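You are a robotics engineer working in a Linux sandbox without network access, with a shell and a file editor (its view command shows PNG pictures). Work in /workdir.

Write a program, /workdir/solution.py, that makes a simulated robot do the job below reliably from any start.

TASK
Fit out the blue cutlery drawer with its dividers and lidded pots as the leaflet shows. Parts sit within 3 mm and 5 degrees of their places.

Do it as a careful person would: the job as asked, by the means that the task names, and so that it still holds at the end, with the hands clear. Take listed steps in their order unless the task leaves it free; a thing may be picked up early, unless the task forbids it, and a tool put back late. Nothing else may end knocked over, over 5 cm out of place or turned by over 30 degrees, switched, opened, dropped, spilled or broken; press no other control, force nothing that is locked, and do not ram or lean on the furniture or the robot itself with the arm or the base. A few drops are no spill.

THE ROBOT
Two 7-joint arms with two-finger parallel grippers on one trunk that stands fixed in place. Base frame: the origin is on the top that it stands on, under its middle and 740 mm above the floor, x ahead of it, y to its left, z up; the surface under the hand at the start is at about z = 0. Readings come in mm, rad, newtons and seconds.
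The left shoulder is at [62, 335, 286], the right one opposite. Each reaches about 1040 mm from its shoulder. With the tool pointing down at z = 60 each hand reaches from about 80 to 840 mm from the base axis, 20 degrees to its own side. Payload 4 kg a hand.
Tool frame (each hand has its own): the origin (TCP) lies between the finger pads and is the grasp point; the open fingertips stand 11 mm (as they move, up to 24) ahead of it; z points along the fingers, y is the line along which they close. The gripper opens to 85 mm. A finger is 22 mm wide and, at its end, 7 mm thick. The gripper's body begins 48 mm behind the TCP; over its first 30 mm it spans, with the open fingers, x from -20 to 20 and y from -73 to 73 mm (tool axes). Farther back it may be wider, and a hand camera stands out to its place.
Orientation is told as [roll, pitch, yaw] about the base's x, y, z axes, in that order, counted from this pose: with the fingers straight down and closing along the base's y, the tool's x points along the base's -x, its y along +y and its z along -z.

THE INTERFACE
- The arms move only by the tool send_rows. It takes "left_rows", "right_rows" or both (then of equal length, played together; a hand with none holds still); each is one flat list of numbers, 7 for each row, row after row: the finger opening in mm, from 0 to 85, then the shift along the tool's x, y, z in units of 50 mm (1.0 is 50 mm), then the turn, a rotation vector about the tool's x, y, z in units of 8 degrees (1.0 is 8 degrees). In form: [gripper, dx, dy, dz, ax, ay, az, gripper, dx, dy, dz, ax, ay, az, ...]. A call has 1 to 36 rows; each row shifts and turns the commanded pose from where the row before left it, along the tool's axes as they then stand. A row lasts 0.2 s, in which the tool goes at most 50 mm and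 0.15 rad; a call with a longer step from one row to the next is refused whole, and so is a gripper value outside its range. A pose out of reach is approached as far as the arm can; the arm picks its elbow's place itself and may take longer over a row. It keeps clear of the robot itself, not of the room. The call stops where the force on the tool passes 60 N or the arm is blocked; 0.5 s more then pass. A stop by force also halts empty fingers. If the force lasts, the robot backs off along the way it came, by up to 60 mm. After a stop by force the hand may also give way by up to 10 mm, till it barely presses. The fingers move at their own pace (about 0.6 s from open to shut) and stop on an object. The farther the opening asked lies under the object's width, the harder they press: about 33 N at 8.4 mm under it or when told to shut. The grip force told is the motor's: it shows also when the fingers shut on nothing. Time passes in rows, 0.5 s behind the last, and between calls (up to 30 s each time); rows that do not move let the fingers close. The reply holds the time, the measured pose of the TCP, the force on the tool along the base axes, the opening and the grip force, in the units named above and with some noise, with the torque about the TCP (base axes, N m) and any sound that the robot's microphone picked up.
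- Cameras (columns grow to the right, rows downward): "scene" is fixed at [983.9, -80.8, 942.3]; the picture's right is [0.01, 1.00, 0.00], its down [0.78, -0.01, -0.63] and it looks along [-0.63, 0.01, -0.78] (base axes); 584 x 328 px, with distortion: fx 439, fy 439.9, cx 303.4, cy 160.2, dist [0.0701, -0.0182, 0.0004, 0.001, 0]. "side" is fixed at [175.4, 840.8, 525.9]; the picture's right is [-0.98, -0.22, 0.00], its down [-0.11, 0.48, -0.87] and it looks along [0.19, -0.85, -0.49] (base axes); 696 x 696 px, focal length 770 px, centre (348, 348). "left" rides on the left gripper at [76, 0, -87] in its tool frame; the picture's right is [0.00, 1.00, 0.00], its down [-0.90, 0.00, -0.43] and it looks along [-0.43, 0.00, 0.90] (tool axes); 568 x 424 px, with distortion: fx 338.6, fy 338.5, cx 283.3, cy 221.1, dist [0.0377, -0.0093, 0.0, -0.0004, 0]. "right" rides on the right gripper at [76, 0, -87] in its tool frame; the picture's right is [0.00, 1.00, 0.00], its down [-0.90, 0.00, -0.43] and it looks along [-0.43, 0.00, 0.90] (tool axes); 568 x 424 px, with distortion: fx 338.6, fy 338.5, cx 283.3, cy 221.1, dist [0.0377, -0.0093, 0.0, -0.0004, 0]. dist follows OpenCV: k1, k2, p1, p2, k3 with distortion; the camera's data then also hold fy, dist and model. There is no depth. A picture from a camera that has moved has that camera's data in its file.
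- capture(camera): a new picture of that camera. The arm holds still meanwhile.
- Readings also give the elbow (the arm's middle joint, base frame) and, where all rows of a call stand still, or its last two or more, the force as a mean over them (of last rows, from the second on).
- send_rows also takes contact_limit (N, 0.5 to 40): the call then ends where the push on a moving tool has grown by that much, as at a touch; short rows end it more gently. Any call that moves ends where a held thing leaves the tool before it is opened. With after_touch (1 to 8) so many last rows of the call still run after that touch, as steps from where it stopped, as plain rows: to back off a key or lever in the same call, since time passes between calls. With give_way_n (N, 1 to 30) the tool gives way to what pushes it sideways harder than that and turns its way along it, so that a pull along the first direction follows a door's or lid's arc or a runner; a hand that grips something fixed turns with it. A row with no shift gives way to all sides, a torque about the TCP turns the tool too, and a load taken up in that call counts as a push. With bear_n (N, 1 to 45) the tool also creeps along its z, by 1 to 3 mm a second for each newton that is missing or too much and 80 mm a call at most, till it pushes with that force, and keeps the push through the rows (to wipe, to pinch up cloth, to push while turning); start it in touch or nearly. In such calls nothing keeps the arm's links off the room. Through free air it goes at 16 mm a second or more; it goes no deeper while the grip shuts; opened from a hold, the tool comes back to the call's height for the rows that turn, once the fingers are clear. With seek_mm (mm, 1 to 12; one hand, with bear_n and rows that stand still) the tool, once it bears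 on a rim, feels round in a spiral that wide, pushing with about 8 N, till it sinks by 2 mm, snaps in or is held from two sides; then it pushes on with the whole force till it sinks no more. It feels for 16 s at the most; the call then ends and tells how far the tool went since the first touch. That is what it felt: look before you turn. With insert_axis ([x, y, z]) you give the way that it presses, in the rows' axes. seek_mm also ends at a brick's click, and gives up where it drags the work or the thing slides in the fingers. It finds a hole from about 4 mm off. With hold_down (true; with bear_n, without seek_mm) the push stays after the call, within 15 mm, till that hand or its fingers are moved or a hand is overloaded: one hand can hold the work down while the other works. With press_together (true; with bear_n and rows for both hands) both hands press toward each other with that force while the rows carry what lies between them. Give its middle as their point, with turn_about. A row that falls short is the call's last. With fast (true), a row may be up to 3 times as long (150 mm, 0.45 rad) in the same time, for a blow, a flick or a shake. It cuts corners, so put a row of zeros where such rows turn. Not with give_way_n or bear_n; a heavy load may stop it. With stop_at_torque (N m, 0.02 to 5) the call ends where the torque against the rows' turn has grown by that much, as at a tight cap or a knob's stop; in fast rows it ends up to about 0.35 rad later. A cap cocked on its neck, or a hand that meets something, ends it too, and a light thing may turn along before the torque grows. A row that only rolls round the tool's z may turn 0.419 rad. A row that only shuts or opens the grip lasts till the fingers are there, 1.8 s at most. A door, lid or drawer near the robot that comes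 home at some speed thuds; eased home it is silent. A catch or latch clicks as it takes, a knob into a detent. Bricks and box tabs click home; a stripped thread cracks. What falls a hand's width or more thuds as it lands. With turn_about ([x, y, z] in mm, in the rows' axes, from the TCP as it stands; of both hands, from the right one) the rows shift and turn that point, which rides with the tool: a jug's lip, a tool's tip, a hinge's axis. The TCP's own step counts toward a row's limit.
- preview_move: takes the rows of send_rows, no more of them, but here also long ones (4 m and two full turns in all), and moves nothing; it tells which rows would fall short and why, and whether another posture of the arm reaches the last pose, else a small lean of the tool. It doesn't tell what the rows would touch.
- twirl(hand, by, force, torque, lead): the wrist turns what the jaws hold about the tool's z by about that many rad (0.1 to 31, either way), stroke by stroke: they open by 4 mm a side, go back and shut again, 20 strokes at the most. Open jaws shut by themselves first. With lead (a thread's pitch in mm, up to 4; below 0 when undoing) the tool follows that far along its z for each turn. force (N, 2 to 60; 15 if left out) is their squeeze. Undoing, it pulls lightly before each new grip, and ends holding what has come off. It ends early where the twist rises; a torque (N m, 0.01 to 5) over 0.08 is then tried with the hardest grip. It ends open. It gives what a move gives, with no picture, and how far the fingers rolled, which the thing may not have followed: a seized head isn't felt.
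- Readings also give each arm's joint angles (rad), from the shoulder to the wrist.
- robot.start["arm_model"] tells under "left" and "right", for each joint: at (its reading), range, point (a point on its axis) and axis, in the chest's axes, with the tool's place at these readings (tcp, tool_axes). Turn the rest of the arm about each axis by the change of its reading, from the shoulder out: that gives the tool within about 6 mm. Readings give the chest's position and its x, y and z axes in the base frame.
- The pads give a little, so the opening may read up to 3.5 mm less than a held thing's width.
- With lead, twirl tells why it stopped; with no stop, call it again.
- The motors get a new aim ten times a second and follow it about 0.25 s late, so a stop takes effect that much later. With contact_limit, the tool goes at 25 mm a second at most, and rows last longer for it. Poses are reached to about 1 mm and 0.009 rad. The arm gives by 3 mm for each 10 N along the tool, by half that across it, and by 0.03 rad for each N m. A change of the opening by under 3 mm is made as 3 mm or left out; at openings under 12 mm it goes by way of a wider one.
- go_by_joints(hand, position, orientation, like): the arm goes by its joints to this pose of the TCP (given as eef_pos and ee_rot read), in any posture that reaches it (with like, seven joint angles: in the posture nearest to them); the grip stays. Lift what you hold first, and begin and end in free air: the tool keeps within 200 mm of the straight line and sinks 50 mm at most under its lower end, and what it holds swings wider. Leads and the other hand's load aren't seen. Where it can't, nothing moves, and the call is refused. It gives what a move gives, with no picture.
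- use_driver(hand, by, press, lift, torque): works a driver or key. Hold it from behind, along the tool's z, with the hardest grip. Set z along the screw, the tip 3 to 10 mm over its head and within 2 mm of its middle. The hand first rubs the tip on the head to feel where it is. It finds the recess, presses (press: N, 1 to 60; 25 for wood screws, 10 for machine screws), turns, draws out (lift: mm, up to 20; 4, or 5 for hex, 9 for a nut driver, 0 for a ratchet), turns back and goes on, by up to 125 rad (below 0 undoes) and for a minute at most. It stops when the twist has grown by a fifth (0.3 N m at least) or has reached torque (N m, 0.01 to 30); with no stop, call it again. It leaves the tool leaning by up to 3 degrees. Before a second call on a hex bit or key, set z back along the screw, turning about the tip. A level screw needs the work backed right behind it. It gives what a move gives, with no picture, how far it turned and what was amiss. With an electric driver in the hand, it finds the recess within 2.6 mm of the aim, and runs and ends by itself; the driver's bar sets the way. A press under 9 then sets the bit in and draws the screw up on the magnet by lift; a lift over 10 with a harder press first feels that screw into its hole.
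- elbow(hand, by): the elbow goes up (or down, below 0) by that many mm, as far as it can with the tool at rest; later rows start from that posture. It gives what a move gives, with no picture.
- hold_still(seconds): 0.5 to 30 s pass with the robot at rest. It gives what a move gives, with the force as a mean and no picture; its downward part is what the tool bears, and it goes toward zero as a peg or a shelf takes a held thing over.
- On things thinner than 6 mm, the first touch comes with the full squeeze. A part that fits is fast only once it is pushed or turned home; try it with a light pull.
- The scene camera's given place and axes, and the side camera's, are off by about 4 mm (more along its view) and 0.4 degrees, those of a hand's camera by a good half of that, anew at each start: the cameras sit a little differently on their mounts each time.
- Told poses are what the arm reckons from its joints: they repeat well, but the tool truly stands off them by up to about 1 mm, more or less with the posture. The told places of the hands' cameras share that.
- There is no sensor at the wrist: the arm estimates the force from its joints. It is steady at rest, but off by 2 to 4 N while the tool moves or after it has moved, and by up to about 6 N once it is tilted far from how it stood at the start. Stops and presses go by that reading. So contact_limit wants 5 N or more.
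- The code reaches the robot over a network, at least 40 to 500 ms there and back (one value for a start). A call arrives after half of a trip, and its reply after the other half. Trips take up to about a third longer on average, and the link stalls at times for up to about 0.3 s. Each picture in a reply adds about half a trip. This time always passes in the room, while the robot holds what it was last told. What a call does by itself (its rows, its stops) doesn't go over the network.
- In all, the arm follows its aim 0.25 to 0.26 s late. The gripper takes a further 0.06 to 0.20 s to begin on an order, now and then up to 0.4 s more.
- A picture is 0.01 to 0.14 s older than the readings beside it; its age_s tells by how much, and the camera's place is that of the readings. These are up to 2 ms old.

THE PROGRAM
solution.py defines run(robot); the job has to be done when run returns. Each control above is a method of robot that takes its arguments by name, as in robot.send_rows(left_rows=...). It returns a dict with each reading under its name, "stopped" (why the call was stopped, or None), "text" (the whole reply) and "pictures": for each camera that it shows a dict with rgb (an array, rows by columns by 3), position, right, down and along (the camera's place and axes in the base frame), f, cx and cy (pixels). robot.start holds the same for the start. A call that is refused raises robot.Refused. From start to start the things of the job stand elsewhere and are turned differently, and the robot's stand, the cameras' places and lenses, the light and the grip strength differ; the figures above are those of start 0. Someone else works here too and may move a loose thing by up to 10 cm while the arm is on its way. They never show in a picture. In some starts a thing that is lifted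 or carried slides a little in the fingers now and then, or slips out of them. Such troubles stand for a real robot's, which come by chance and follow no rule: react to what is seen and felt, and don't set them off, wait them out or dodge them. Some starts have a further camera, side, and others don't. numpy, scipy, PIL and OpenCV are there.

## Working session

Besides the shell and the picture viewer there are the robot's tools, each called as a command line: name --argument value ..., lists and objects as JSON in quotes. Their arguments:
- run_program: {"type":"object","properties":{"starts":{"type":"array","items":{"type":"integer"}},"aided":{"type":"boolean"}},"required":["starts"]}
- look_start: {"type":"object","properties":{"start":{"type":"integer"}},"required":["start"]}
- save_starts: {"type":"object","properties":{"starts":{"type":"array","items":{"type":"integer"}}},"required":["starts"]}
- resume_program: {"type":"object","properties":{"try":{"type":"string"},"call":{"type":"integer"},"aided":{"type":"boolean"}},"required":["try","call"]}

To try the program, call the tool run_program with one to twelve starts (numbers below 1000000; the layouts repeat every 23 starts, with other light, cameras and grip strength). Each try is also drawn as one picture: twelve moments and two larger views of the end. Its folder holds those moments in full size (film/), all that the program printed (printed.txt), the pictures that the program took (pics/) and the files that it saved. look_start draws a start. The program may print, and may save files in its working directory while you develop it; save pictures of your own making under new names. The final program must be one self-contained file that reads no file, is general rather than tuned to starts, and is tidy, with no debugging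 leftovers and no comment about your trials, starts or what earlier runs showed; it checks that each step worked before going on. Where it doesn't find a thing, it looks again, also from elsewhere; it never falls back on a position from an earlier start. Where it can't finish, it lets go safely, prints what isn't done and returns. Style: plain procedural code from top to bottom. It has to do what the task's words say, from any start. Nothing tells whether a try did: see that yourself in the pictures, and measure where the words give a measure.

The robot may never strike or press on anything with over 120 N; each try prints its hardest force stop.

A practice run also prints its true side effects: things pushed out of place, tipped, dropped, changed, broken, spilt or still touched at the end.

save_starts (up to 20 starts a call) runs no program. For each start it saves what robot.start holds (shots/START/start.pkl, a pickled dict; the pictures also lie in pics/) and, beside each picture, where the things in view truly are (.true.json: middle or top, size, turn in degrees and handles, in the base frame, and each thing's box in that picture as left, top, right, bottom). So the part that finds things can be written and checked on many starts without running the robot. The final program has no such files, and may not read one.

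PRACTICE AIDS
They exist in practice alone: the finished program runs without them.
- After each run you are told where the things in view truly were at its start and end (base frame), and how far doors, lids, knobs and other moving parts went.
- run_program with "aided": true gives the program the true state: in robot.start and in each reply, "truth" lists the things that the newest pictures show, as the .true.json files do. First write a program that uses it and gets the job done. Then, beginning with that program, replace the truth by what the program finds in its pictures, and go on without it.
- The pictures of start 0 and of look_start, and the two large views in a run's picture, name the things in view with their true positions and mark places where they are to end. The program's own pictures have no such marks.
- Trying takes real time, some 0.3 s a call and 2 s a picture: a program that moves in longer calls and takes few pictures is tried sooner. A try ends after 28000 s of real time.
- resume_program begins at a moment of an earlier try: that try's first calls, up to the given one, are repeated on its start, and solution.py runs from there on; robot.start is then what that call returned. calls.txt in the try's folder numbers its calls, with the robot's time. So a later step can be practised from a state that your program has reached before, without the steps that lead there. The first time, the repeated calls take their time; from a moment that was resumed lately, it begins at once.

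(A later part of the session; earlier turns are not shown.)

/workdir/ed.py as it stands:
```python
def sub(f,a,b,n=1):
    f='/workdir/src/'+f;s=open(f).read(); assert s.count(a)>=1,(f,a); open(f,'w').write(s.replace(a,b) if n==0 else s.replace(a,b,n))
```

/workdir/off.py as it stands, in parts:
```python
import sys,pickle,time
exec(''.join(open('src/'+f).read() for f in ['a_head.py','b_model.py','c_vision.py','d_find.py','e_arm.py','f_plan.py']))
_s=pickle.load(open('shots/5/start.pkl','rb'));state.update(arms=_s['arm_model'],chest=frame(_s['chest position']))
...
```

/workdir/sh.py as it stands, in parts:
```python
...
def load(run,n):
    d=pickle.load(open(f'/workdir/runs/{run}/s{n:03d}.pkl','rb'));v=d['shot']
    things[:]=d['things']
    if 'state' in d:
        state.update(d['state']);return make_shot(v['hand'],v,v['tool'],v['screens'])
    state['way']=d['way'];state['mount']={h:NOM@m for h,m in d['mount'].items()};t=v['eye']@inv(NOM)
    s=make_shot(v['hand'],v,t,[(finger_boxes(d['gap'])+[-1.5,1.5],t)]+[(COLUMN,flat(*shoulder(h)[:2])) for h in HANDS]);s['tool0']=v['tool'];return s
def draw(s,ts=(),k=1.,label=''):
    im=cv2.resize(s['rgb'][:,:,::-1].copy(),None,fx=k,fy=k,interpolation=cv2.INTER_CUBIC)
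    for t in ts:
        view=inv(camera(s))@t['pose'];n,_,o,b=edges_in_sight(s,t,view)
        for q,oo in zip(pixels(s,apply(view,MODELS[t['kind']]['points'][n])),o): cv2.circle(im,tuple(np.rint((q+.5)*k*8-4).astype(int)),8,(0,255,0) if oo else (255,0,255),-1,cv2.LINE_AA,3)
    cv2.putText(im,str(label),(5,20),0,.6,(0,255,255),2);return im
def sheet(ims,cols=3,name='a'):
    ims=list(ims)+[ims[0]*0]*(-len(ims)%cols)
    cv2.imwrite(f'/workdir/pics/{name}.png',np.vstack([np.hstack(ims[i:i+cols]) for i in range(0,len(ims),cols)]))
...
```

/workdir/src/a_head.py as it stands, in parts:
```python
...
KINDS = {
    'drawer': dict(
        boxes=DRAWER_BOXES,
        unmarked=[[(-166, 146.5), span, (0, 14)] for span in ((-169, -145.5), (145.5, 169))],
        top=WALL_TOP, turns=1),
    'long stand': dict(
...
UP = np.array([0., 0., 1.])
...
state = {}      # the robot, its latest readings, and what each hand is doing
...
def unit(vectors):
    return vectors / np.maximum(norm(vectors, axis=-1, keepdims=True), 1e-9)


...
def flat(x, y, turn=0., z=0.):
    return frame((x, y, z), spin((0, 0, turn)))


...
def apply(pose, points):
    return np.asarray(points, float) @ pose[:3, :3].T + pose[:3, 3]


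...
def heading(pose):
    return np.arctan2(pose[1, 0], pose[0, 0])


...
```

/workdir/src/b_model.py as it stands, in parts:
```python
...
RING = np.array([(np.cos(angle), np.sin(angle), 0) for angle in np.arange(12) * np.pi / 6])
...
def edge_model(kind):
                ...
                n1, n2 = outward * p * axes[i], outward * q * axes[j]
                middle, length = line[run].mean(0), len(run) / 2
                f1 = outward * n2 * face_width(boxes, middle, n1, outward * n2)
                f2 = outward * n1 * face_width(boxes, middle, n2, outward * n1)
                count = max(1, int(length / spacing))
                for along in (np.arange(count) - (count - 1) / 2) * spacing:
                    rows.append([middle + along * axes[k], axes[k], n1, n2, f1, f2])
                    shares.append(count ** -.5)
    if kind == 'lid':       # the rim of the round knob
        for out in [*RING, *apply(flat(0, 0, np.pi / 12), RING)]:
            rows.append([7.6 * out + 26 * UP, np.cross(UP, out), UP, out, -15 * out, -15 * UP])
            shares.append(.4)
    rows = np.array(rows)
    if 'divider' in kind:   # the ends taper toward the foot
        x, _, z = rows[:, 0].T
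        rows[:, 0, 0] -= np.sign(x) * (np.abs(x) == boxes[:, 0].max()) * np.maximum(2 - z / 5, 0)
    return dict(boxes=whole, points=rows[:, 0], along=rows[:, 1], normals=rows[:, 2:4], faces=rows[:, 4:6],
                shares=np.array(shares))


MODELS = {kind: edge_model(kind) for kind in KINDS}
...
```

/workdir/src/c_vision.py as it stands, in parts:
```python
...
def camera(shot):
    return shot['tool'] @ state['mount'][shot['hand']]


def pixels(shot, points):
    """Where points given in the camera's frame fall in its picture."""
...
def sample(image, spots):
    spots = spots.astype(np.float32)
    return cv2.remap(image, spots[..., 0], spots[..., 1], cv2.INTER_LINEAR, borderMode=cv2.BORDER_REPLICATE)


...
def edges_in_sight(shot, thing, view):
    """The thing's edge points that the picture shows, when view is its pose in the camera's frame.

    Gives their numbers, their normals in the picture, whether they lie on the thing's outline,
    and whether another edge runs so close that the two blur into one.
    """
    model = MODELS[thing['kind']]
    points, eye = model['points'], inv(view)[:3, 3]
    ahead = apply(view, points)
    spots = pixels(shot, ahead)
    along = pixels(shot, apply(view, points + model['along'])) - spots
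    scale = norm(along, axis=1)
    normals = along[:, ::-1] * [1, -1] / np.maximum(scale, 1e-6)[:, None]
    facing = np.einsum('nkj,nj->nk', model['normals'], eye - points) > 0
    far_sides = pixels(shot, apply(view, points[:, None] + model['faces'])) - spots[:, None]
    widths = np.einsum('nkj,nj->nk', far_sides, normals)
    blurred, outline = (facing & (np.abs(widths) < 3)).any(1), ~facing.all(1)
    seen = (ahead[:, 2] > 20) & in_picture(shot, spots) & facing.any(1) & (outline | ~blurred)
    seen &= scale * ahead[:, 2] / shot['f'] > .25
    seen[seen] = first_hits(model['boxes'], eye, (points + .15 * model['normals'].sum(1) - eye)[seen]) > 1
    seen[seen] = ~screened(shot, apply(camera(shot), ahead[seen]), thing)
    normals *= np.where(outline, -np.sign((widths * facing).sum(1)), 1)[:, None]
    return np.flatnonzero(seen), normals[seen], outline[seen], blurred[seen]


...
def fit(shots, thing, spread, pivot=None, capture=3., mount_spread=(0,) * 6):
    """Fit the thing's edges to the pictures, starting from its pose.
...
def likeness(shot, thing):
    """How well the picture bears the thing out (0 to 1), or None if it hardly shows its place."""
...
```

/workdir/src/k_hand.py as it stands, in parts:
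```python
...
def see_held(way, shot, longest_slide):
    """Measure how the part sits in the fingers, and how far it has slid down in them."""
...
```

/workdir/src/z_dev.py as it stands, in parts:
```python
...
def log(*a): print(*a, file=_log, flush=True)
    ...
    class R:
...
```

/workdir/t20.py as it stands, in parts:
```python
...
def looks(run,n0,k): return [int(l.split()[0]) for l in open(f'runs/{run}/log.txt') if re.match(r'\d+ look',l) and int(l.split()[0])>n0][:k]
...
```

View /workdir/pics/a.png

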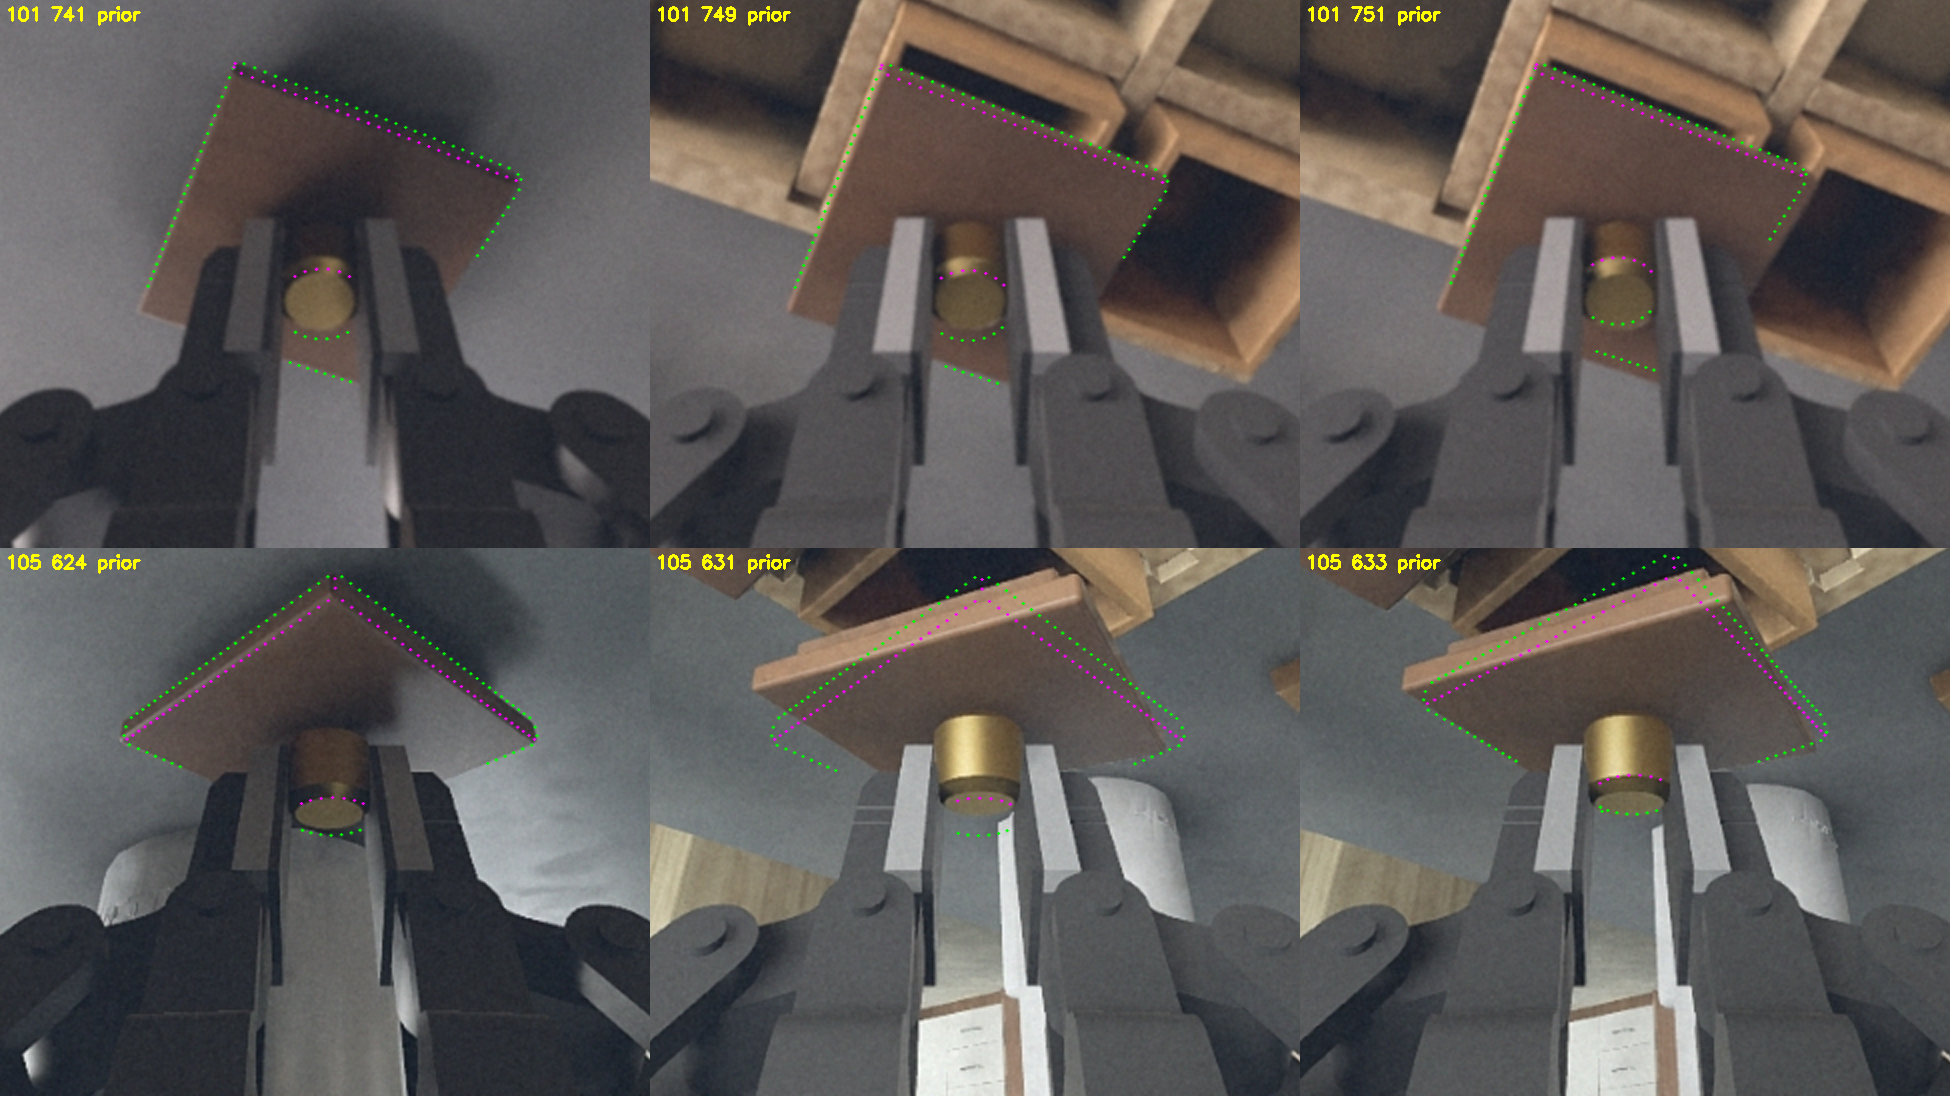

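```bash
cd /workdir; cat > t35.py <<'E'
import glob,re,numpy as np
for f in sorted(glob.glob('runs/0[12]*/log.txt')):
    L=open(f).read().split('\n')
    for i,l in enumerate(L):
        m=re.match(r'==== take lid \[(.*?) \| (\S+) (\S+) (\S+)\] (\w+) tool .* z \[(.*?)\] width 16 call (\d+)',l)
        if not m or abs(float(m[2]))>20 or abs(float(m[3]))>20: continue
        h=float(m[4])/1e3;gaps=[];yaw=None;helds=[];end=''
        for l2 in L[i+1:i+75]:
            if l2.startswith('====') or '## final' in l2: end=l2[:60];break
            q=re.match(r'\d+ [\d.]+ [lr] \w+ \d+ .*?\[.*?\] \[(.*?)\] F \[.*?\] ([\d.]+)',l2)
            if q and 12<float(q[2])<20:
                gaps.append(float(q[2]))
                if yaw is None: yaw=float(q[1].split(',')[2]);lean=float(q[1].split(',')[1])
            if '## confirm' in l2 and yaw is None: h+=float(l2.split()[-1][:-1])/1e3
            q=re.match(r'  ## held (\S+) slid (\S+) .* (\S+)\]',l2)
            if q: helds.append('%s/%s/%s'%(q[1],q[2],q[3]))
        if gaps: print('%5.1f'%(np.degrees(yaw-h)%45),'lean %5.2f'%lean,gaps[0],gaps[-1],' '.join(helds),f[5:-8],m[7],end[2:50] if 'final' in end else '')
E
python t35.py | sort -n
```

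```text
  0.1 lean -0.00 16.0 16.0 0.66/-0.0/-5.7 0.92/-0.0/-4.8 0.92/0.0/-4.4 019_start5 698 ## final [-1.13 -1.13 0.00 | 0.0 0.0 -3.7]
  0.1 lean -0.28 16.0 16.0 0.98/-0.0/-1.5 0.91/-0.0/1.3 0.90/-0.0/-1.1 014_start5 417 ## final [1.33 -1.34 0.00 | 0.0 0.0 4.9]
  0.1 lean -0.48 16.1 16.1 0.89/0.0/-2.1 016_start8 611 
  0.1 lean -0.49 16.1 16.1 0.87/0.0/-2.7 0.81/-0.0/-0.2 0.82/0.0/-1.8 022_start100 466 ## final [1.39 1.62 0.00 | 0.0 0.0 5.8]
  0.2 lean  0.00 15.8 15.8 0.80/-0.0/-3.1 017_start9 637 
  0.2 lean -0.28 16.0 16.0 0.64/-0.0/-14.1 0.84/-0.0/-7.0 0.82/0.0/-7.0 022_start110 569 ## final [0.80 -1.21 0.00 | 0.0 0.0 -0.7]
  0.3 lean  0.00 16.0 16.0 0.81/-0.0/4.3 0.90/-0.0/-7.2 0.87/0.0/-2.6 014_start5 381 ## final [0.58 -0.62 0.00 | 0.0 0.0 -8.6]
  0.3 lean -0.00 16.0 16.0 0.70/-0.0/-6.0 0.76/-0.0/-11.6 0.78/0.0/-8.3 022_start107 420 ## final [-0.04 -0.97 0.00 | 0.0 0.0 2.0]
  0.3 lean -0.00 16.0 16.0 0.71/0.0/-11.7 0.78/-0.0/-9.2 0.71/-0.0/-8.6 022_start105 505 ## final [-0.87 -1.46 0.00 | 0.0 0.0 1.8]
  0.4 lean -0.28 16.0 16.0 0.95/0.0/-5.4 0.91/0.0/-4.9 0.91/0.0/-7.2 019_start5 736 ## final [1.08 -1.09 0.00 | 0.0 0.0 1.7]
  0.5 lean  0.00 16.0 16.0 0.79/0.0/-9.6 0.77/0.0/-7.5 0.67/-0.0/-8.6 022_start105 702 ## final [1.12 0.58 0.00 | 0.0 0.0 4.9]
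 21.9 lean -0.00 14.9 14.9 0.77/-0.0/3.1 0.63/0.0/12.7 0.64/-0.0/12.4 022_start102 378 ## final [0.12 -1.17 0.00 | 0.0 0.0 -12.9]
 22.1 lean  0.00 14.7 14.7 0.70/-0.0/11.9 022_start101 672 
 22.1 lean -0.07 14.9 14.9 0.87/0.0/8.6 0.77/-0.0/4.7 016_start9 587 
 22.2 lean  0.00 15.0 15.0 0.78/-0.0/-0.2 0.78/4.7/4.4 0.73/4.1/3.7 022_start110 530 ## final [0.50 0.15 0.00 | 0.0 0.0 -3.1]
 22.3 lean  0.00 14.7 14.7 0.74/-0.0/-1.4 0.66/-0.0/0.7 0.67/-0.0/4.0 022_start100 427 ## final [-0.24 -1.29 0.00 | 0.0 0.0 -6.3]
 22.3 lean  0.00 14.8 14.8 0.72/-0.0/1.3 0.66/0.0/3.8 0.64/0.0/6.7 022_start103 424 ## final [0.09 -1.33 0.00 | 0.0 0.0 -10.0]
 22.3 lean  0.00 14.9 14.9 0.88/-0.0/3.6 017_start9 550 
 22.3 lean -0.07 14.7 14.7 0.73/-0.0/-0.7 0.74/4.3/-2.6 0.67/0.0/-2.8 022_start101 864 ## final [0.86 -1.49 0.00 | 0.0 0.0 5.3]
 22.4 lean  0.00 14.9 14.9 0.84/0.0/3.7 016_start9 495 
 22.4 lean -0.01 14.9 14.9 0.87/-0.0/2.5 017_start9 495 
 22.5 lean  0.14 15.0 15.0 0.52/-0.0/1.5 0.63/11.0/2.9 0.65/0.0/5.7 022_start111 530 ## final [-0.25 -0.85 0.00 | 0.0 0.0 -4.3]
 22.5 lean -0.00 14.7 14.7 0.76/0.0/3.4 0.75/-0.0/-1.9 0.76/-0.0/-3.5 022_start109 992 ## final [0.95 -1.10 0.00 | 0.0 0.0 2.9]
 22.5 lean -0.00 14.7 14.7 0.79/0.0/-0.6 0.76/-0.0/-5.6 0.66/-0.0/-7.1 022_start108 374 ## final [1.13 -0.85 0.00 | 0.0 0.0 7.1]
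 22.5 lean -0.49 14.8 15.1 0.61/-0.0/-0.1 022_start105 542 
 22.6 lean  0.00 14.7 14.7 0.68/-0.0/-0.6 0.71/7.1/0.1 0.71/10.3/-1.1 022_start101 727 
 22.6 lean  0.00 14.7 14.7 0.76/0.0/-4.4 0.66/-0.0/-11.0 0.66/0.0/-15.9 022_start108 408 ## final [-0.62 -1.63 0.00 | 0.0 0.0 11.1]
 22.6 lean -0.28 14.7 14.7 0.85/0.0/-5.0 0.85/0.0/-5.1 0.85/0.0/-4.3 022_start109 1028 ## final [1.37 -0.75 0.00 | 0.0 0.0 1.6]
 22.7 lean  0.00 14.8 14.8 0.87/0.0/-6.5 0.92/0.0/-2.6 0.80/-2.6/-3.7 014_start7 381 ## final [0.68 0.33 0.00 | 0.0 0.0 -0.9]
 22.8 lean  0.00 14.8 14.8 0.96/0.0/-1.0 016_start3 824 
 22.8 lean -0.00 14.8 14.8 0.72/0.0/-6.6 0.91/0.0/-5.3 0.92/-0.0/-6.1 016_start8 572 ## final [-0.41 -1.10 0.00 | 0.0 0.0 4.0]
 44.0 lean  0.01 15.8 15.8 0.71/-0.0/0.5 0.88/0.0/-5.1 0.87/-0.0/-8.5 016_start9 550 ## final [-0.16 -1.02 0.00 | 0.0 0.0 3.4]
 44.2 lean  0.21 15.8 15.8 0.87/-0.0/-5.9 0.92/0.0/-14.4 0.97/-0.0/-7.8 018_start9 734 ## final [0.69 -0.29 0.00 | 0.0 0.0 2.3]
 44.4 lean  0.00 16.0 16.0 0.72/0.0/3.1 0.78/0.0/7.3 0.73/0.0/7.0 022_start104 400 ## final [-0.67 -0.55 0.00 | 0.0 0.0 -6.8]
 44.5 lean  0.00 16.0 16.0 0.38/0.0/14.9 0.68/-0.0/9.4 0.70/4.0/-2.5 022_start111 488 ## final [0.66 -1.87 0.00 | 0.0 0.0 2.0]
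 44.6 lean  0.00 15.8 15.8 0.74/-0.0/14.6 0.83/-0.0/0.3 0.83/0.0/-1.0 018_start9 697 ## final [0.59 -0.53 0.00 | 0.0 0.0 -2.6]
 44.6 lean  0.00 16.0 16.0 0.81/0.0/4.2 0.77/-0.0/4.3 0.71/-0.0/4.6 022_start104 363 ## final [-0.48 -1.91 0.00 | 0.0 0.0 1.6]
 44.6 lean -0.48 15.9 15.9 0.81/0.0/4.9 0.74/-0.0/8.6 0.74/-0.0/5.4 022_start103 460 ## final [1.31 -1.15 0.00 | 0.0 0.0 -0.9]
 44.7 lean  0.28 15.9 15.9 0.68/-0.0/4.2 0.76/0.0/-2.6 0.77/0.0/-3.2 022_start102 416 ## final [0.25 0.45 0.00 | 0.0 0.0 2.5]
 44.7 lean -0.01 16.0 16.0 0.87/-0.0/-12.9 0.95/0.9/-6.7 0.90/0.8/-5.9 014_start7 414 ## final [0.96 -0.75 0.00 | 0.0 0.0 2.3]
 44.8 lean -0.01 16.1 16.1 0.73/-0.0/3.8 0.69/9.0/2.6 0.73/8.7/2.6 022_start101 826 ## final [0.23 0.89 0.00 | 0.0 0.0 6.6]
 44.8 lean -0.07 16.1 16.1 0.73/-0.0/5.1 0.73/0.0/1.9 0.72/0.0/-2.4 022_start106 417 ## final [0.99 -0.93 0.00 | 0.0 0.0 5.1]
 44.9 lean  0.00 16.1 16.1 0.80/-0.0/3.4 0.78/0.0/3.0 0.66/-0.0/2.4 022_start106 381 ## final [0.85 1.20 0.00 | 0.0 0.0 0.7]
 44.9 lean -0.49 16.0 14.8 0.81/0.0/-1.3 0.45/4.0/-139.6 0.52/2.4/-204.4 022_start105 610 
 45.0 lean -0.07 16.0 16.0 0.72/0.0/0.1 0.70/0.0/-5.9 0.70/-0.0/-4.7 022_start107 458 ## final [0.53 -1.26 0.00 | 0.0 0.0 8.0]
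```

```bash
cd /workdir; cat > t34.py <<'E'
from sh import *
from t20 import looks
ims=[]
for run,n0 in (('022_start101',727),('022_start105',610),('022_start100',466),('022_start109',1028),('022_start111',530),('022_start102',416),('022_start110',569),('022_start104',400)):
    n=[k for k in looks(run,n0+1,6)][3]
    s=load(run,n);w=state['ways'][0];th=w['thing'];th['pose']=s['tool']@w['held']
    c=pixels(s,apply(inv(camera(s))@th['pose'],(0,0,20))).astype(int);k=6
    im=draw(s,[th],k,'')[(c[1]-42)*k:(c[1]+38)*k,(c[0]-36)*k:(c[0]+36)*k].copy();cv2.putText(im,f'{run[-3:]} {n}',(5,20),0,.6,(0,255,255),2);ims.append(im)
sheet(ims,4)
E
python t34.py; cat t20.py | head -20
```

```text
from sh import *
import re
def looks(run,n0,k): return [int(l.split()[0]) for l in open(f'runs/{run}/log.txt') if re.match(r'\d+ look',l) and int(l.split()[0])>n0][:k]
if __name__=='__main__':
  ims=[]
  for run,n0,c,k in (('016_start3',848,(188,-34,83),4),('016_start9',615,(236,-202,80),4),('016_start9',645,(236,-202,80),4),('016_start8',634,(33,-131,15),6)):
    for n in looks(run,n0,k):
        s=load(run,n);p=pixels(s,apply(inv(camera(s)),c));r=int(75*s['f']/norm(camera(s)[:3,3]-c))
        im=cv2.getRectSubPix(s['rgb'][:,:,::-1].copy(),(2*r,2*r),tuple(map(float,p)));im=cv2.resize(im,(330,330),interpolation=cv2.INTER_CUBIC);cv2.putText(im,f'{run[-1]} {n}',(5,20),0,.6,(0,255,255),2);ims.append(im)
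  sheet(ims,6)
```

View /workdir/pics/a.png

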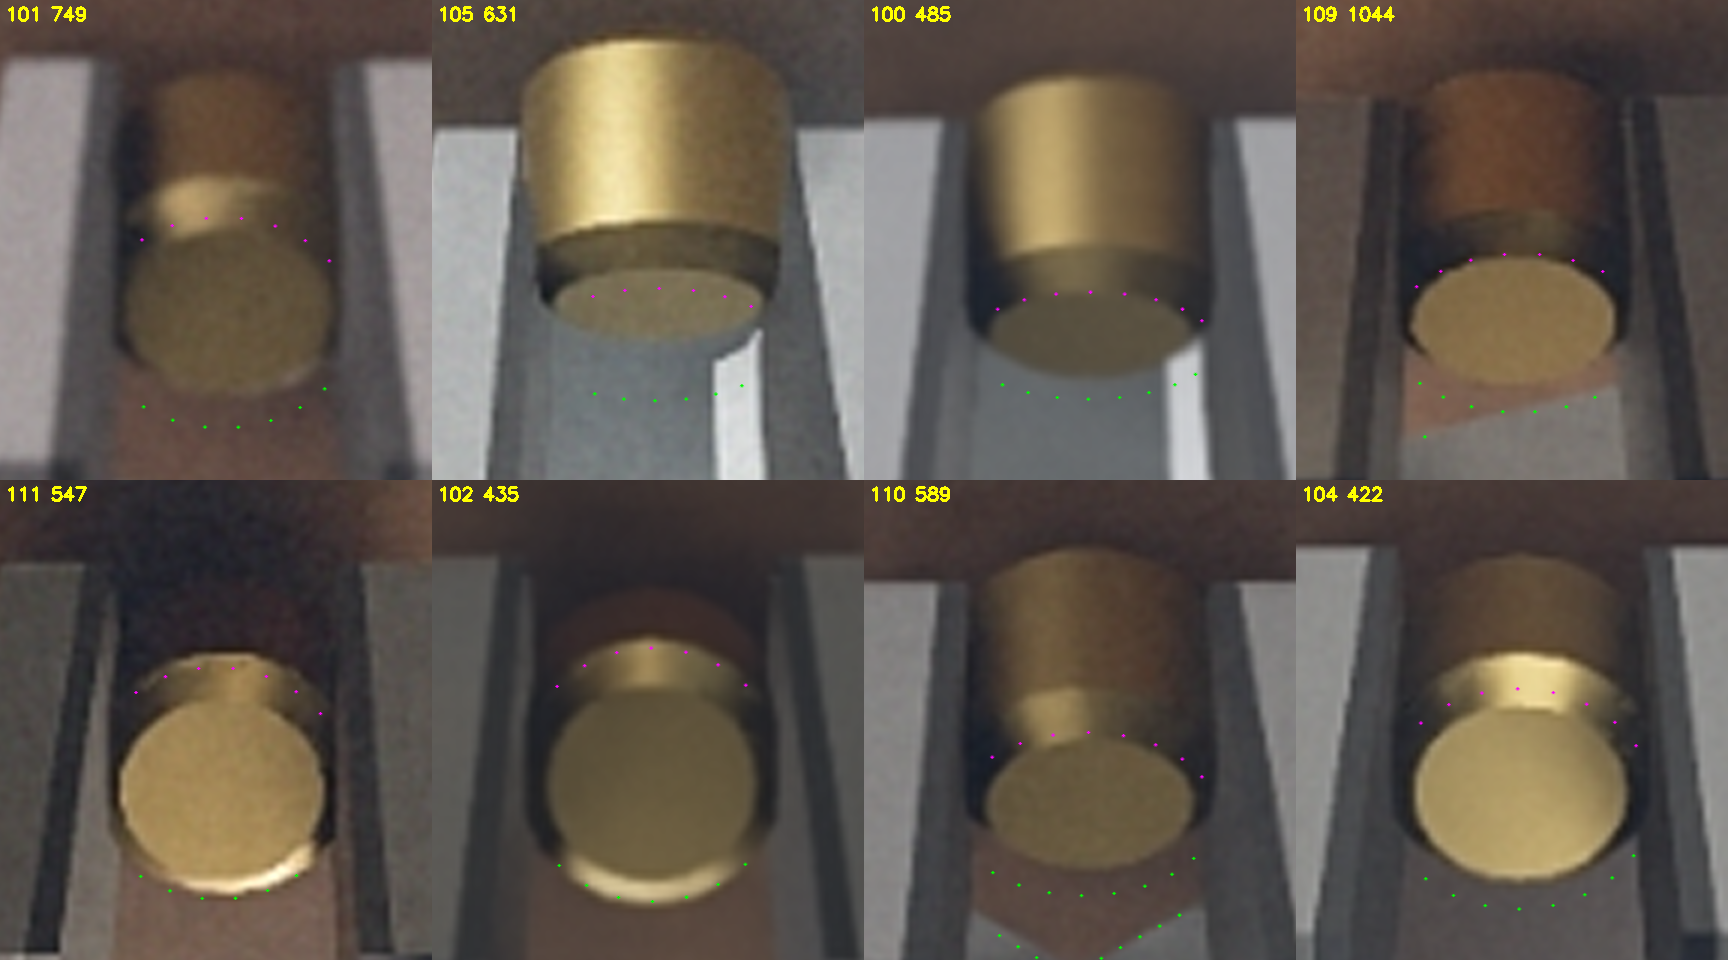

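```bash
cd /workdir; cat t23.py; cat > t36.py <<'E'
from sh import *
from t20 import looks
import re
M=MODELS['lid'];full=dict(M)
for k in ('points','along','normals','faces','shares'): M[k]=M[k][:-24]
data=[]
for f in sorted(glob.glob('runs/022*/log.txt')):
    run=f.split('/')[1]
    for m in re.finditer(r'==== take lid .* width 16 call (\d+)',open(f).read()):
        for n in looks(run,int(m[1]),5):
            s=load(run,n)
            th=state['part']
            if th is None or th['kind']!='lid' or abs(th['pose'][2,2])<.99: continue
            if state['ways']: th['pose']=s['tool']@state['ways'][0]['held'];
            if state['ways'] and state['ways'][0]['slid']>1: continue
            th['pose']=fit([s],th,(1.5,1.5,.1,0,0,.03),capture=2)[0]
            if (likeness(s,th) or 0)<.8: continue
            data.append((s,inv(camera(s))@th['pose']))
print(len(data))
A=np.arange(24)*np.pi/12;R=np.stack([np.cos(A),np.sin(A),0*A],1)
def score(r,z,near=False):
    tot=[]
    for s,v in data:
        e=inv(v)[:3,3];sel=(R@unit(e*[1,1,0])>.5) if near else np.ones(24,bool)
        p=pixels(s,apply(v,r*R+z*UP));q=pixels(s,apply(v,(r+.5)*R+z*UP));nn=unit(q-p)
        g=norm(sample(s['image'],(p+.7*nn)[None])-sample(s['image'],(p-.7*nn)[None]),axis=2)[0][sel]
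        tot.append(np.mean(np.minimum(g/15,1)))
    return np.mean(tot)
rs=np.arange(5,8.6,.4)
print('    ',rs)
for z in np.arange(19,28,.5): print(z,np.array([score(r,z) for r in rs]),np.array([score(r,z,True) for r in (7.6,8)]))
E
python t36.py
```

```text
from sh import *
from t20 import looks
def test(run,n0,kind,near,rad=240,k=4,ims=None):
    ns=looks(run,n0,k);shots=[load(run,n) for n in ns]
    maps=[strange_edges(s,kind) for s in shots];P=hunt(maps,kind,np.array(near,float),rad)
    th=best_fit(shots,maps,kind,[q for p in P for q in look_alikes(kind,p)])
    print(run,n0,kind,support(maps,kind,np.array(P),1.5).round(0),'c',apply(th['pose'],bounds(MODELS[kind]['boxes'])[0].mean(1)),'up',th['pose'][:3,2],'like %.2f room %.1f'%(overall_likeness(shots,th),room_of(th)),[(round(likeness(s,th) or -1,2),)+((round(colour_share(s,th,ON_PLATE,"walnut"),1),round(colour_share(s,th,ON_KNOB,"brass"),1)) if kind=="lid" else ()) for s in shots],flush=True)
    if ims is not None: ims+=[draw(s,[th],1,n) for s,n in zip(shots,ns)]
    return th,shots,maps
if __name__=='__main__':
    test('016_start3',848,'lid',(199,-46,25));test('016_start9',615,'lid',(236,-203,25));test('016_start9',645,'lid',(236,-203,80),70);test('016_start8',634,'lid',(156,-120,25));test('016_start8',654,'lid',(34,-131,25));test('016_start9',512,'lid',(227,-575,25))
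    for n in (658,672,692,707): test('017_start9',n,'lid',(229,-57,25),240 if n in(658,692) else 70)
    for n in (512,575): test('017_start9',n,'lid',(229,-577 if n==512 else -178,25))
    test('020_start8',699,'lid',(369,22,25));test('017_start9',768,'lid',(200,-300,25));test('021_start3',848,'lid',(200,-46,25));test('018_start9',658,'lid',(256,-80,25));test('019_start5',660,'lid',(480,-473,25))
92
     [5.  5.4 5.8 6.2 6.6 7.  7.4 7.8 8.2]
19.0 [0.56 0.59 0.6  0.58 0.55 0.54 0.56 0.59 0.58] [0.49 0.47]
19.5 [0.54 0.58 0.61 0.6  0.58 0.56 0.57 0.6  0.59] [0.5  0.48]
20.0 [0.52 0.56 0.6  0.61 0.6  0.59 0.59 0.61 0.6 ] [0.53 0.49]
20.5 [0.49 0.53 0.58 0.6  0.61 0.61 0.62 0.63 0.61] [0.58 0.51]
21.0 [0.48 0.5  0.55 0.59 0.61 0.64 0.66 0.66 0.64] [0.66 0.55]
21.5 [0.49 0.5  0.52 0.56 0.62 0.66 0.7  0.71 0.68] [0.74 0.63]
22.0 [0.5  0.51 0.51 0.55 0.61 0.67 0.74 0.76 0.73] [0.81 0.71]
22.5 [0.5  0.52 0.52 0.54 0.6  0.68 0.77 0.81 0.78] [0.85 0.8 ]
23.0 [0.51 0.53 0.54 0.55 0.6  0.67 0.79 0.84 0.82] [0.84 0.86]
23.5 [0.53 0.56 0.58 0.59 0.62 0.68 0.78 0.84 0.8 ] [0.75 0.85]
24.0 [0.52 0.6  0.66 0.67 0.67 0.7  0.77 0.79 0.74] [0.65 0.77]
24.5 [0.5  0.65 0.75 0.79 0.74 0.71 0.73 0.7  0.66] [0.57 0.67]
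25.0 [0.47 0.7  0.85 0.87 0.8  0.71 0.68 0.62 0.59] [0.52 0.61]
25.5 [0.48 0.71 0.87 0.89 0.81 0.71 0.63 0.57 0.56] [0.55 0.57]
26.0 [0.52 0.69 0.82 0.84 0.78 0.68 0.62 0.56 0.54] [0.61 0.6 ]
26.5 [0.55 0.66 0.73 0.75 0.72 0.66 0.62 0.56 0.54] [0.68 0.63]
27.0 [0.56 0.62 0.65 0.66 0.66 0.64 0.61 0.57 0.53] [0.71 0.67]
27.5 [0.55 0.57 0.58 0.59 0.61 0.62 0.59 0.56 0.53] [0.72 0.7 ]
```

```bash
cd /workdir; ls runs/022_start100 | grep -v "pkl$"; cat runs/022_start100/printed.txt; head -5 runs/022_start100/calls.txt; ls runs/022_start100/pics | head; cat t9.py; cat ed.py
```

```text
calls.txt
film
film.png
log.txt
pics
printed.txt
solution.py
Beginning anew, as the pot is not where it was
The drawer is fitted out.
1 7.9 s go_by_joints
2 18.9 s go_by_joints
3 19.9 s send_rows
4 20.1 s capture
5 28.2 s go_by_joints
000_left.json
000_left.png
000_right.json
000_right.png
000_scene.json
000_scene.png
000_side.json
000_side.png
006_left.json
006_left.png
from sh import *
from lay import layout
N={'beech pot':'pot','walnut lid':'lid'}
def world(st):
    L=layout(st);c=[t for t in L if 'drawer' in t['name']][0]['centre']
    things[:]=[dict(kind='drawer',pose=flat(c[0]-25.5,c[1]),home=True)]
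    for t in L:
        k=N.get(t['name'],t['name'])
        if k in KINDS:
            things.append(dict(kind=k,pose=flat(*t['centre'][:2],np.radians(t['yaw'])),home=False))
            if 'divider' in k: things.append(dict(kind='short stand' if 'short' in k else 'long stand',pose=things[-1]['pose'],home=False))
    state['mount']={h:NOM for h in HANDS}
steps=[dict(kind=kind,place=flat(x,y,np.radians(turn),height),rim=rim) for kind,places,height,rim in STEPS for x,y,turn in places]
if __name__=='__main__':
  for st in range(23):
    world(st);out=[];t0=time.time()
    print(st,[ (t['kind'][:2],t['pose'][:2,3].tolist()) for t in things if 0],end='')
    for s in steps:
        parts=[t for t in loose_parts() if t['kind']==s['kind']]
        if not parts: out.append('?');continue
        w=choose_way(parts,things[0]['pose']@s['place'])
        if not w: out.append('NONE');w=dict(thing=parts[0],goal=things[0]['pose']@s['place'])
        else: out.append('%s%s%.0f/%.0f/%.0f'%(s['kind'][:2],w['hand'][0].upper(),np.degrees(np.arctan2(w['grip'][:2,2]@[1,1]*0+norm(w['grip'][:2,2]),-w['grip'][2,2])),w['cost'],clearance(w['thing']['pose']@w['grip'],w,w['thing'])))
        w['thing'].update(pose=w['goal'],home=s)
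    print(' '.join(out),'%.1fs'%(time.time()-t0))
def sub(f,a,b,n=1):
    f='/workdir/src/'+f;s=open(f).read(); assert s.count(a)>=1,(f,a); open(f,'w').write(s.replace(a,b) if n==0 else s.replace(a,b,n))
```

```bash
cd /workdir; time python t23.py 2>&1 | cut -c1-250
```

```text
016_start3 848 lid [156.  58.  50.   6.   1.   5.] c [187.98 -33.74  81.98] up [-0.08  0.02  1.  ] like 0.93 room -1.4 [(0.81, 0.9, 0.9), (0.61, 1.0, 0.8), (0.88, 0.9, 1.0), (0.98, 1.0, 1.0)]
016_start9 615 lid [128.  19.  17.  13.   9.] c [ 235.53 -201.43   79.71] up [-0.01 -0.    1.  ] like 0.88 room -0.9 [(0.88, 1.0, 0.9), (0.8, 1.0, 1.0), (0.76, 0.9, 1.0), (0.89, 1.0, 1.0)]
016_start9 645 lid [100.  21.  13.  14.  14.  13.] c [ 235.85 -201.96   80.74] up [ 0.02 -0.01  1.  ] like 0.71 room -0.4 [(0.76, 1.0, 0.8), (0.66, 1.0, 0.9), (0.59, 1.0, 1.0), (0.64, 1.0, 0.9)]
016_start8 634 lid [310.   1.  -1.   3.  -4.  -2.] c [  32.53 -130.66   12.74] up [-0.48  0.32 -0.82] like 0.89 room -2.5 [(0.86, 1.0, 1.0), (0.92, 1.0, 1.0), (0.82, 1.0, 1.0), (0.74, 1.0, 1.0)]
016_start8 654 lid [293.   7.   5.   2.   4.   2.] c [  32.64 -131.04   15.17] up [-0.49  0.33 -0.81] like 0.87 room -0.1 [(0.78, 1.0, 1.0), (0.68, 1.0, 1.0), (0.75, 1.0, 1.0), (0.95, 1.0, 1.0)]
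016_start9 512 lid [251.   2.  -6.   0.  -0.  -0.] c [ 229.06 -576.94   12.27] up [-0.01  0.02  1.  ] like 0.91 room -1.3 [(0.91, 1.0, 1.0), (0.91, 1.0, 1.0), (0.88, 1.0, 0.9), (0.82, 1.0, 1.0)]
017_start9 658 lid [100.  86.   0. -25.] c [229.1  -57.41  36.04] up [-0.68  0.68 -0.27] like 0.67 room 1.1 [(0.62, 0.8, 1.0), (0.41, 0.6, 1.0), (0.59, 0.7, 0.6), (0.72, 0.8, 0.8)]
017_start9 672 lid [69. 15.  8.  1.  3.  0.] c [228.6  -57.61  35.26] up [-0.68  0.68 -0.27] like 0.63 room 0.3 [(0.67, 0.9, 1.0), (0.59, 0.8, 0.7), (0.12, 0.5, 0.1), (0.2, 0.4, 0.7)]
017_start9 692 lid [102. -17.] c [229.07 -56.58  35.73] up [-0.68  0.68 -0.28] like 0.62 room 0.0 [(0.54, 0.7, 0.7), (0.15, 0.4, 0.6), (0.31, 0.5, 0.6), (0.7, 0.9, 1.0)]
017_start9 707 lid [51. 10. 14.  7.  5.  4.] c [226.91 -55.6   34.96] up [-0.7   0.7  -0.18] like 0.62 room -0.7 [(0.54, 0.9, 1.0), (0.52, 0.8, 1.0), (0.05, 0.4, 0.1), (0.7, 0.9, 0.8)]
017_start9 512 lid [248.  -1.  -1.  -3.   1.  -2.] c [ 228.22 -579.25   12.25] up [-0.02  0.06  1.  ] like 0.95 room -2.3 [(0.94, 0.9, 1.0), (0.95, 1.0, 1.0), (0.88, 1.0, 1.0), (0.71, 1.0, 1.0)]
017_start9 575 lid [153. 109.  25.  25.  23.] c [ 232.37 -177.24   86.2 ] up [-0.01  0.01  1.  ] like 0.86 room 0.8 [(0.82, 0.9, 1.0), (0.91, 1.0, 1.0), (0.82, 1.0, 1.0), (0.82, 1.0, 0.9)]
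020_start8 699 lid [41. 38. 22. 22. 18. 12.] c [368.31  35.29  22.18] up [0.01 0.   1.  ] like 0.68 room 0.9 [(0.66, 1.0, 0.8), (0.56, 0.8, 0.8), (0.4, 0.7, 0.9), (0.7, 0.8, 0.8)]
017_start9 768 lid [54. 50. 47. 46. 43. 41.] c [230.85 -56.27  35.73] up [-0.61  0.78 -0.12] like 0.72 room -3.4 [(0.6, 0.9, 1.0), (0.84, 0.8, 1.0), (-1, 1.0, 1.0), (-1, 1.0, 1.0)]
021_start3 848 lid [63. 43. 42. -3.  4. -0.] c [180.03 -12.62  80.17] up [ 0.01 -0.84 -0.55] like 0.50 room 0.2 [(0.38, 0.7, 1.0), (0.17, 0.5, 1.0), (0.52, 0.7, 1.0), (0.48, 0.8, 1.0)]
018_start9 658 lid [39. 38. 35.  0. -0. -1.] c [ 217.19 -328.17   13.59] up [-0.07  0.02  1.  ] like 0.72 room -1.4 [(-1, 1.0, 1.0), (-1, 1.0, 1.0), (0.72, 0.9, 0.9), (-1, 1.0, 1.0)]
019_start5 660 lid [258.   2.  -3.   0.   0.   0.] c [ 530.71 -411.59   12.37] up [-0.03 -0.01  1.  ] like 0.92 room -1.5 [(0.92, 0.9, 1.0), (0.92, 1.0, 0.9), (0.78, 1.0, 0.9), (0.76, 1.0, 0.9)]
real	1m43.827s
user	2m12.892s
sys	0m1.258s
```

```bash
cd /workdir; rm -rf src_v3; cp -r src src_v3; cat > /tmp/e1.py <<'E'
from ed import sub
sub('b_model.py','''    if kind == 'lid':       # the rim of the round knob
        for out in [*RING, *apply(flat(0, 0, np.pi / 12), RING)]:
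            rows.append([7.6 * out + 26 * UP, np.cross(UP, out), UP, out, -15 * out, -15 * UP])
            shares.append(.4)
    rows = np.array(rows)
''','''    if kind == 'lid':       # the two rims of the round knob's chamfer
        for out in [*RING, *apply(flat(0, 0, np.pi / 12), RING)]:
            slope, normal = 1.9 * out - 2.3 * UP, unit(2.3 * out + 1.9 * UP)
            rows.append([6 * out + 25.5 * UP, np.cross(UP, out), UP, normal, -12 * out, slope])
            rows.append([7.9 * out + 23.2 * UP, np.cross(UP, out), normal, out, -slope, -13 * UP])
            shares += [.35, .35]
    rows = np.array(rows)
''')
sub('b_model.py','''    return dict(boxes=whole, points=rows[:, 0], along=rows[:, 1], normals=rows[:, 2:4], faces=rows[:, 4:6],
                shares=np.array(shares))''','''    probes = rows[:, 0] + .15 * rows[:, 2:4].sum(1)     # points just outside the boxes, to test for sight
    if kind == 'lid':
        probes[probes[:, 2] > 20, 2] = 26.2
    return dict(boxes=whole, points=rows[:, 0], along=rows[:, 1], normals=rows[:, 2:4], faces=rows[:, 4:6],
                probes=probes, shares=np.array(shares))''')
sub('c_vision.py',"(points + .15 * model['normals'].sum(1) - eye)[seen]","model['probes'][seen] - eye")
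E
PYTHONPATH=. python /tmp/e1.py; time python t23.py 2>&1 | cut -c1-250
```

```text
016_start3 848 lid [159.  55.  52.  51.  40.  37.] c [187.33 -33.44  83.58] up [-0.14 -0.01  0.99] like 0.89 room -0.7 [(0.92, 0.9, 1.0), (0.75, 1.0, 0.9), (0.81, 0.9, 1.0), (0.86, 1.0, 1.0)]
016_start9 615 lid [130.  19.  15.  16.  13.   7.] c [ 235.33 -201.46   79.86] up [-0.03 -0.    1.  ] like 0.95 room -0.9 [(0.96, 1.0, 0.9), (0.85, 1.0, 1.0), (0.82, 0.9, 1.0), (0.94, 1.0, 1.0)]
016_start9 645 lid [92. 17. -3. 12. 15. 11.] c [ 235.3  -201.92   80.73] up [-0.01 -0.01  1.  ] like 0.77 room -0.4 [(0.79, 1.0, 0.8), (0.73, 1.0, 0.9), (0.74, 1.0, 0.9), (0.64, 1.0, 0.9)]
016_start8 634 lid [295.   7.   3.  -4.  -1.  -5.] c [  32.53 -130.66   12.75] up [-0.48  0.32 -0.82] like 0.89 room -2.5 [(0.86, 1.0, 1.0), (0.92, 1.0, 1.0), (0.81, 1.0, 1.0), (0.74, 1.0, 1.0)]
016_start8 654 lid [296.   1.  -1.   0.   1.  -0.] c [  32.64 -131.04   15.17] up [-0.49  0.33 -0.81] like 0.87 room -0.1 [(0.78, 1.0, 1.0), (0.68, 1.0, 1.0), (0.75, 1.0, 1.0), (0.95, 1.0, 1.0)]
016_start9 512 lid [264. 188.   1.   0.  -2.  -4.] c [ 229.06 -577.05   12.53] up [-0.01  0.02  1.  ] like 0.94 room -0.9 [(0.94, 1.0, 1.0), (0.93, 1.0, 1.0), (0.88, 1.0, 0.9), (0.84, 1.0, 1.0)]
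017_start9 658 lid [94.  0.] c [229.07 -57.38  35.97] up [-0.68  0.68 -0.27] like 0.69 room 1.1 [(0.62, 0.8, 1.0), (0.42, 0.6, 1.0), (0.64, 0.7, 0.6), (0.75, 0.8, 0.8)]
017_start9 672 lid [69.  2.  0.  4. -0. -2.] c [228.6  -57.61  35.26] up [-0.68  0.68 -0.27] like 0.63 room 0.3 [(0.67, 0.9, 1.0), (0.59, 0.8, 0.7), (0.12, 0.5, 0.1), (0.2, 0.4, 0.7)]
017_start9 692 lid [92. 77.  5.] c [229.05 -56.46  35.73] up [-0.68  0.68 -0.28] like 0.63 room -0.0 [(0.57, 0.7, 0.7), (0.15, 0.4, 0.6), (0.32, 0.6, 0.5), (0.7, 0.9, 1.0)]
017_start9 707 lid [58. 16. 11. 10. 10.  4.] c [228.6  -57.55  35.08] up [-0.68  0.68 -0.27] like 0.52 room 0.0 [(0.7, 0.9, 1.0), (0.35, 0.6, 0.7), (0.09, 0.4, 0.1), (0.19, 0.4, 0.7)]
017_start9 512 lid [264. 207.  -5.  -2.  -3.  -6.] c [ 228.32 -579.66   12.77] up [-0.03  0.04  1.  ] like 0.96 room -1.5 [(0.97, 0.9, 1.0), (0.96, 1.0, 1.0), (0.92, 1.0, 1.0), (0.68, 1.0, 1.0)]
017_start9 575 lid [162.   9.  28.  26.] c [ 232.43 -177.3    86.2 ] up [-0.01  0.    1.  ] like 0.92 room 1.0 [(0.88, 0.9, 1.0), (0.93, 1.0, 1.0), (0.87, 1.0, 1.0), (0.9, 1.0, 0.9)]
020_start8 699 lid [30. 27. 39. 19. 19. 23.] c [368.13  34.71  22.99] up [-0.01 -0.05  1.  ] like 0.79 room 0.6 [(0.76, 1.0, 0.8), (0.67, 0.8, 0.9), (0.37, 0.6, 0.9), (0.83, 0.8, 0.9)]
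017_start9 768 lid [39. 37. 39. 41. 45. 33.] c [228.6  -54.85  31.81] up [-0.65  0.75 -0.14] like 0.57 room -4.0 [(0.64, 0.9, 1.0), (0.5, 0.7, 1.0), (-1, 1.0, 1.0), (-1, 1.0, 1.0)]
021_start3 848 lid [54. 53. 41. 35.  6.  2.] c [188.06 -12.64  80.17] up [-0.02 -0.84 -0.55] like 0.54 room 1.2 [(0.5, 0.8, 1.0), (0.29, 0.6, 1.0), (0.57, 0.8, 1.0), (0.51, 0.8, 1.0)]
018_start9 658 lid [41. 39. 34. 32. -0. -0.] c [ 219.67 -330.43   11.28] up [0.02 0.01 1.  ] like 0.90 room -2.4 [(-1, 1.0, 1.0), (-1, 1.0, 1.0), (0.9, 0.9, 0.9), (-1, 1.0, 1.0)]
019_start5 660 lid [264.  -1.  -1.  -2.  -1.  -9.] c [ 530.72 -411.79   12.36] up [-0.03 -0.03  1.  ] like 0.95 room -1.9 [(0.96, 0.9, 1.0), (0.94, 1.0, 0.8), (0.79, 1.0, 0.9), (0.79, 1.0, 0.9)]
real	1m38.373s
user	2m5.039s
sys	0m1.172s
```

```bash
cd /workdir; cat > t37.py <<'E'
# replay see_held on stored pictures
from sh import *
from t20 import looks
import re
kinds=sys.argv[1].split(',')
def gap(h): return state['ways'][0]['width']
for f in sorted(glob.glob('runs/022*/log.txt')):
    run=f.split('/')[1];T=open(f).read()
    for m in re.finditer(r'==== take (.*?) \[.* call (\d+)',T):
        if m[1].split()[0] not in kinds: continue
        seg=T[m.end():];seg=seg[:seg.find('====')] if '====' in seg else seg
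        hs=re.findall(r'(\d+) look \w+\n  ## held (\S+) slid (\S+)',seg);out=[];held=None
        for i,(n,v,sl) in enumerate(hs):
            s=load(run,int(n));w=state['ways'][0];k=w['thing']['kind']
            if held is not None: w['held'],w['slid']=held
            see_held(w,s,0 if i==0 else KINDS[k]['press'][1][2]-KINDS[k]['tips']);held=w['held'],w['slid']
            out.append('%s/%4s>%.2f/%4.1f %-32s'%(v,sl,likeness(s,w['thing']) or -1,w['slid'],'[%.1f %.1f %.1f|%.0f]'%(*(w['grip']@w['held'])[:3,3],1e3*heading(w['grip']@w['held']))))
        if out: print(run[-3:],m[2].rjust(4),m[1][:5],' '.join(o.strip().ljust(44) for o in out))
E
python t37.py lid
```

```text
Traceback (most recent call last):
  File "/workdir/t37.py", line 16, in <module>
    see_held(w,s,0 if i==0 else KINDS[k]['press'][1][2]-KINDS[k]['tips']);held=w['held'],w['slid']
    ~~~~~~~~^^^^^^^^^^^^^^^^^^^^^^^^^^^^^^^^^^^^^^^^^^^^^^^^^^^^^^^^^^^^^
  File "<string>", line 1097, in see_held
  File "<string>", line 1091, in holds
  File "<string>", line 733, in gap
KeyError: 'readings'
```

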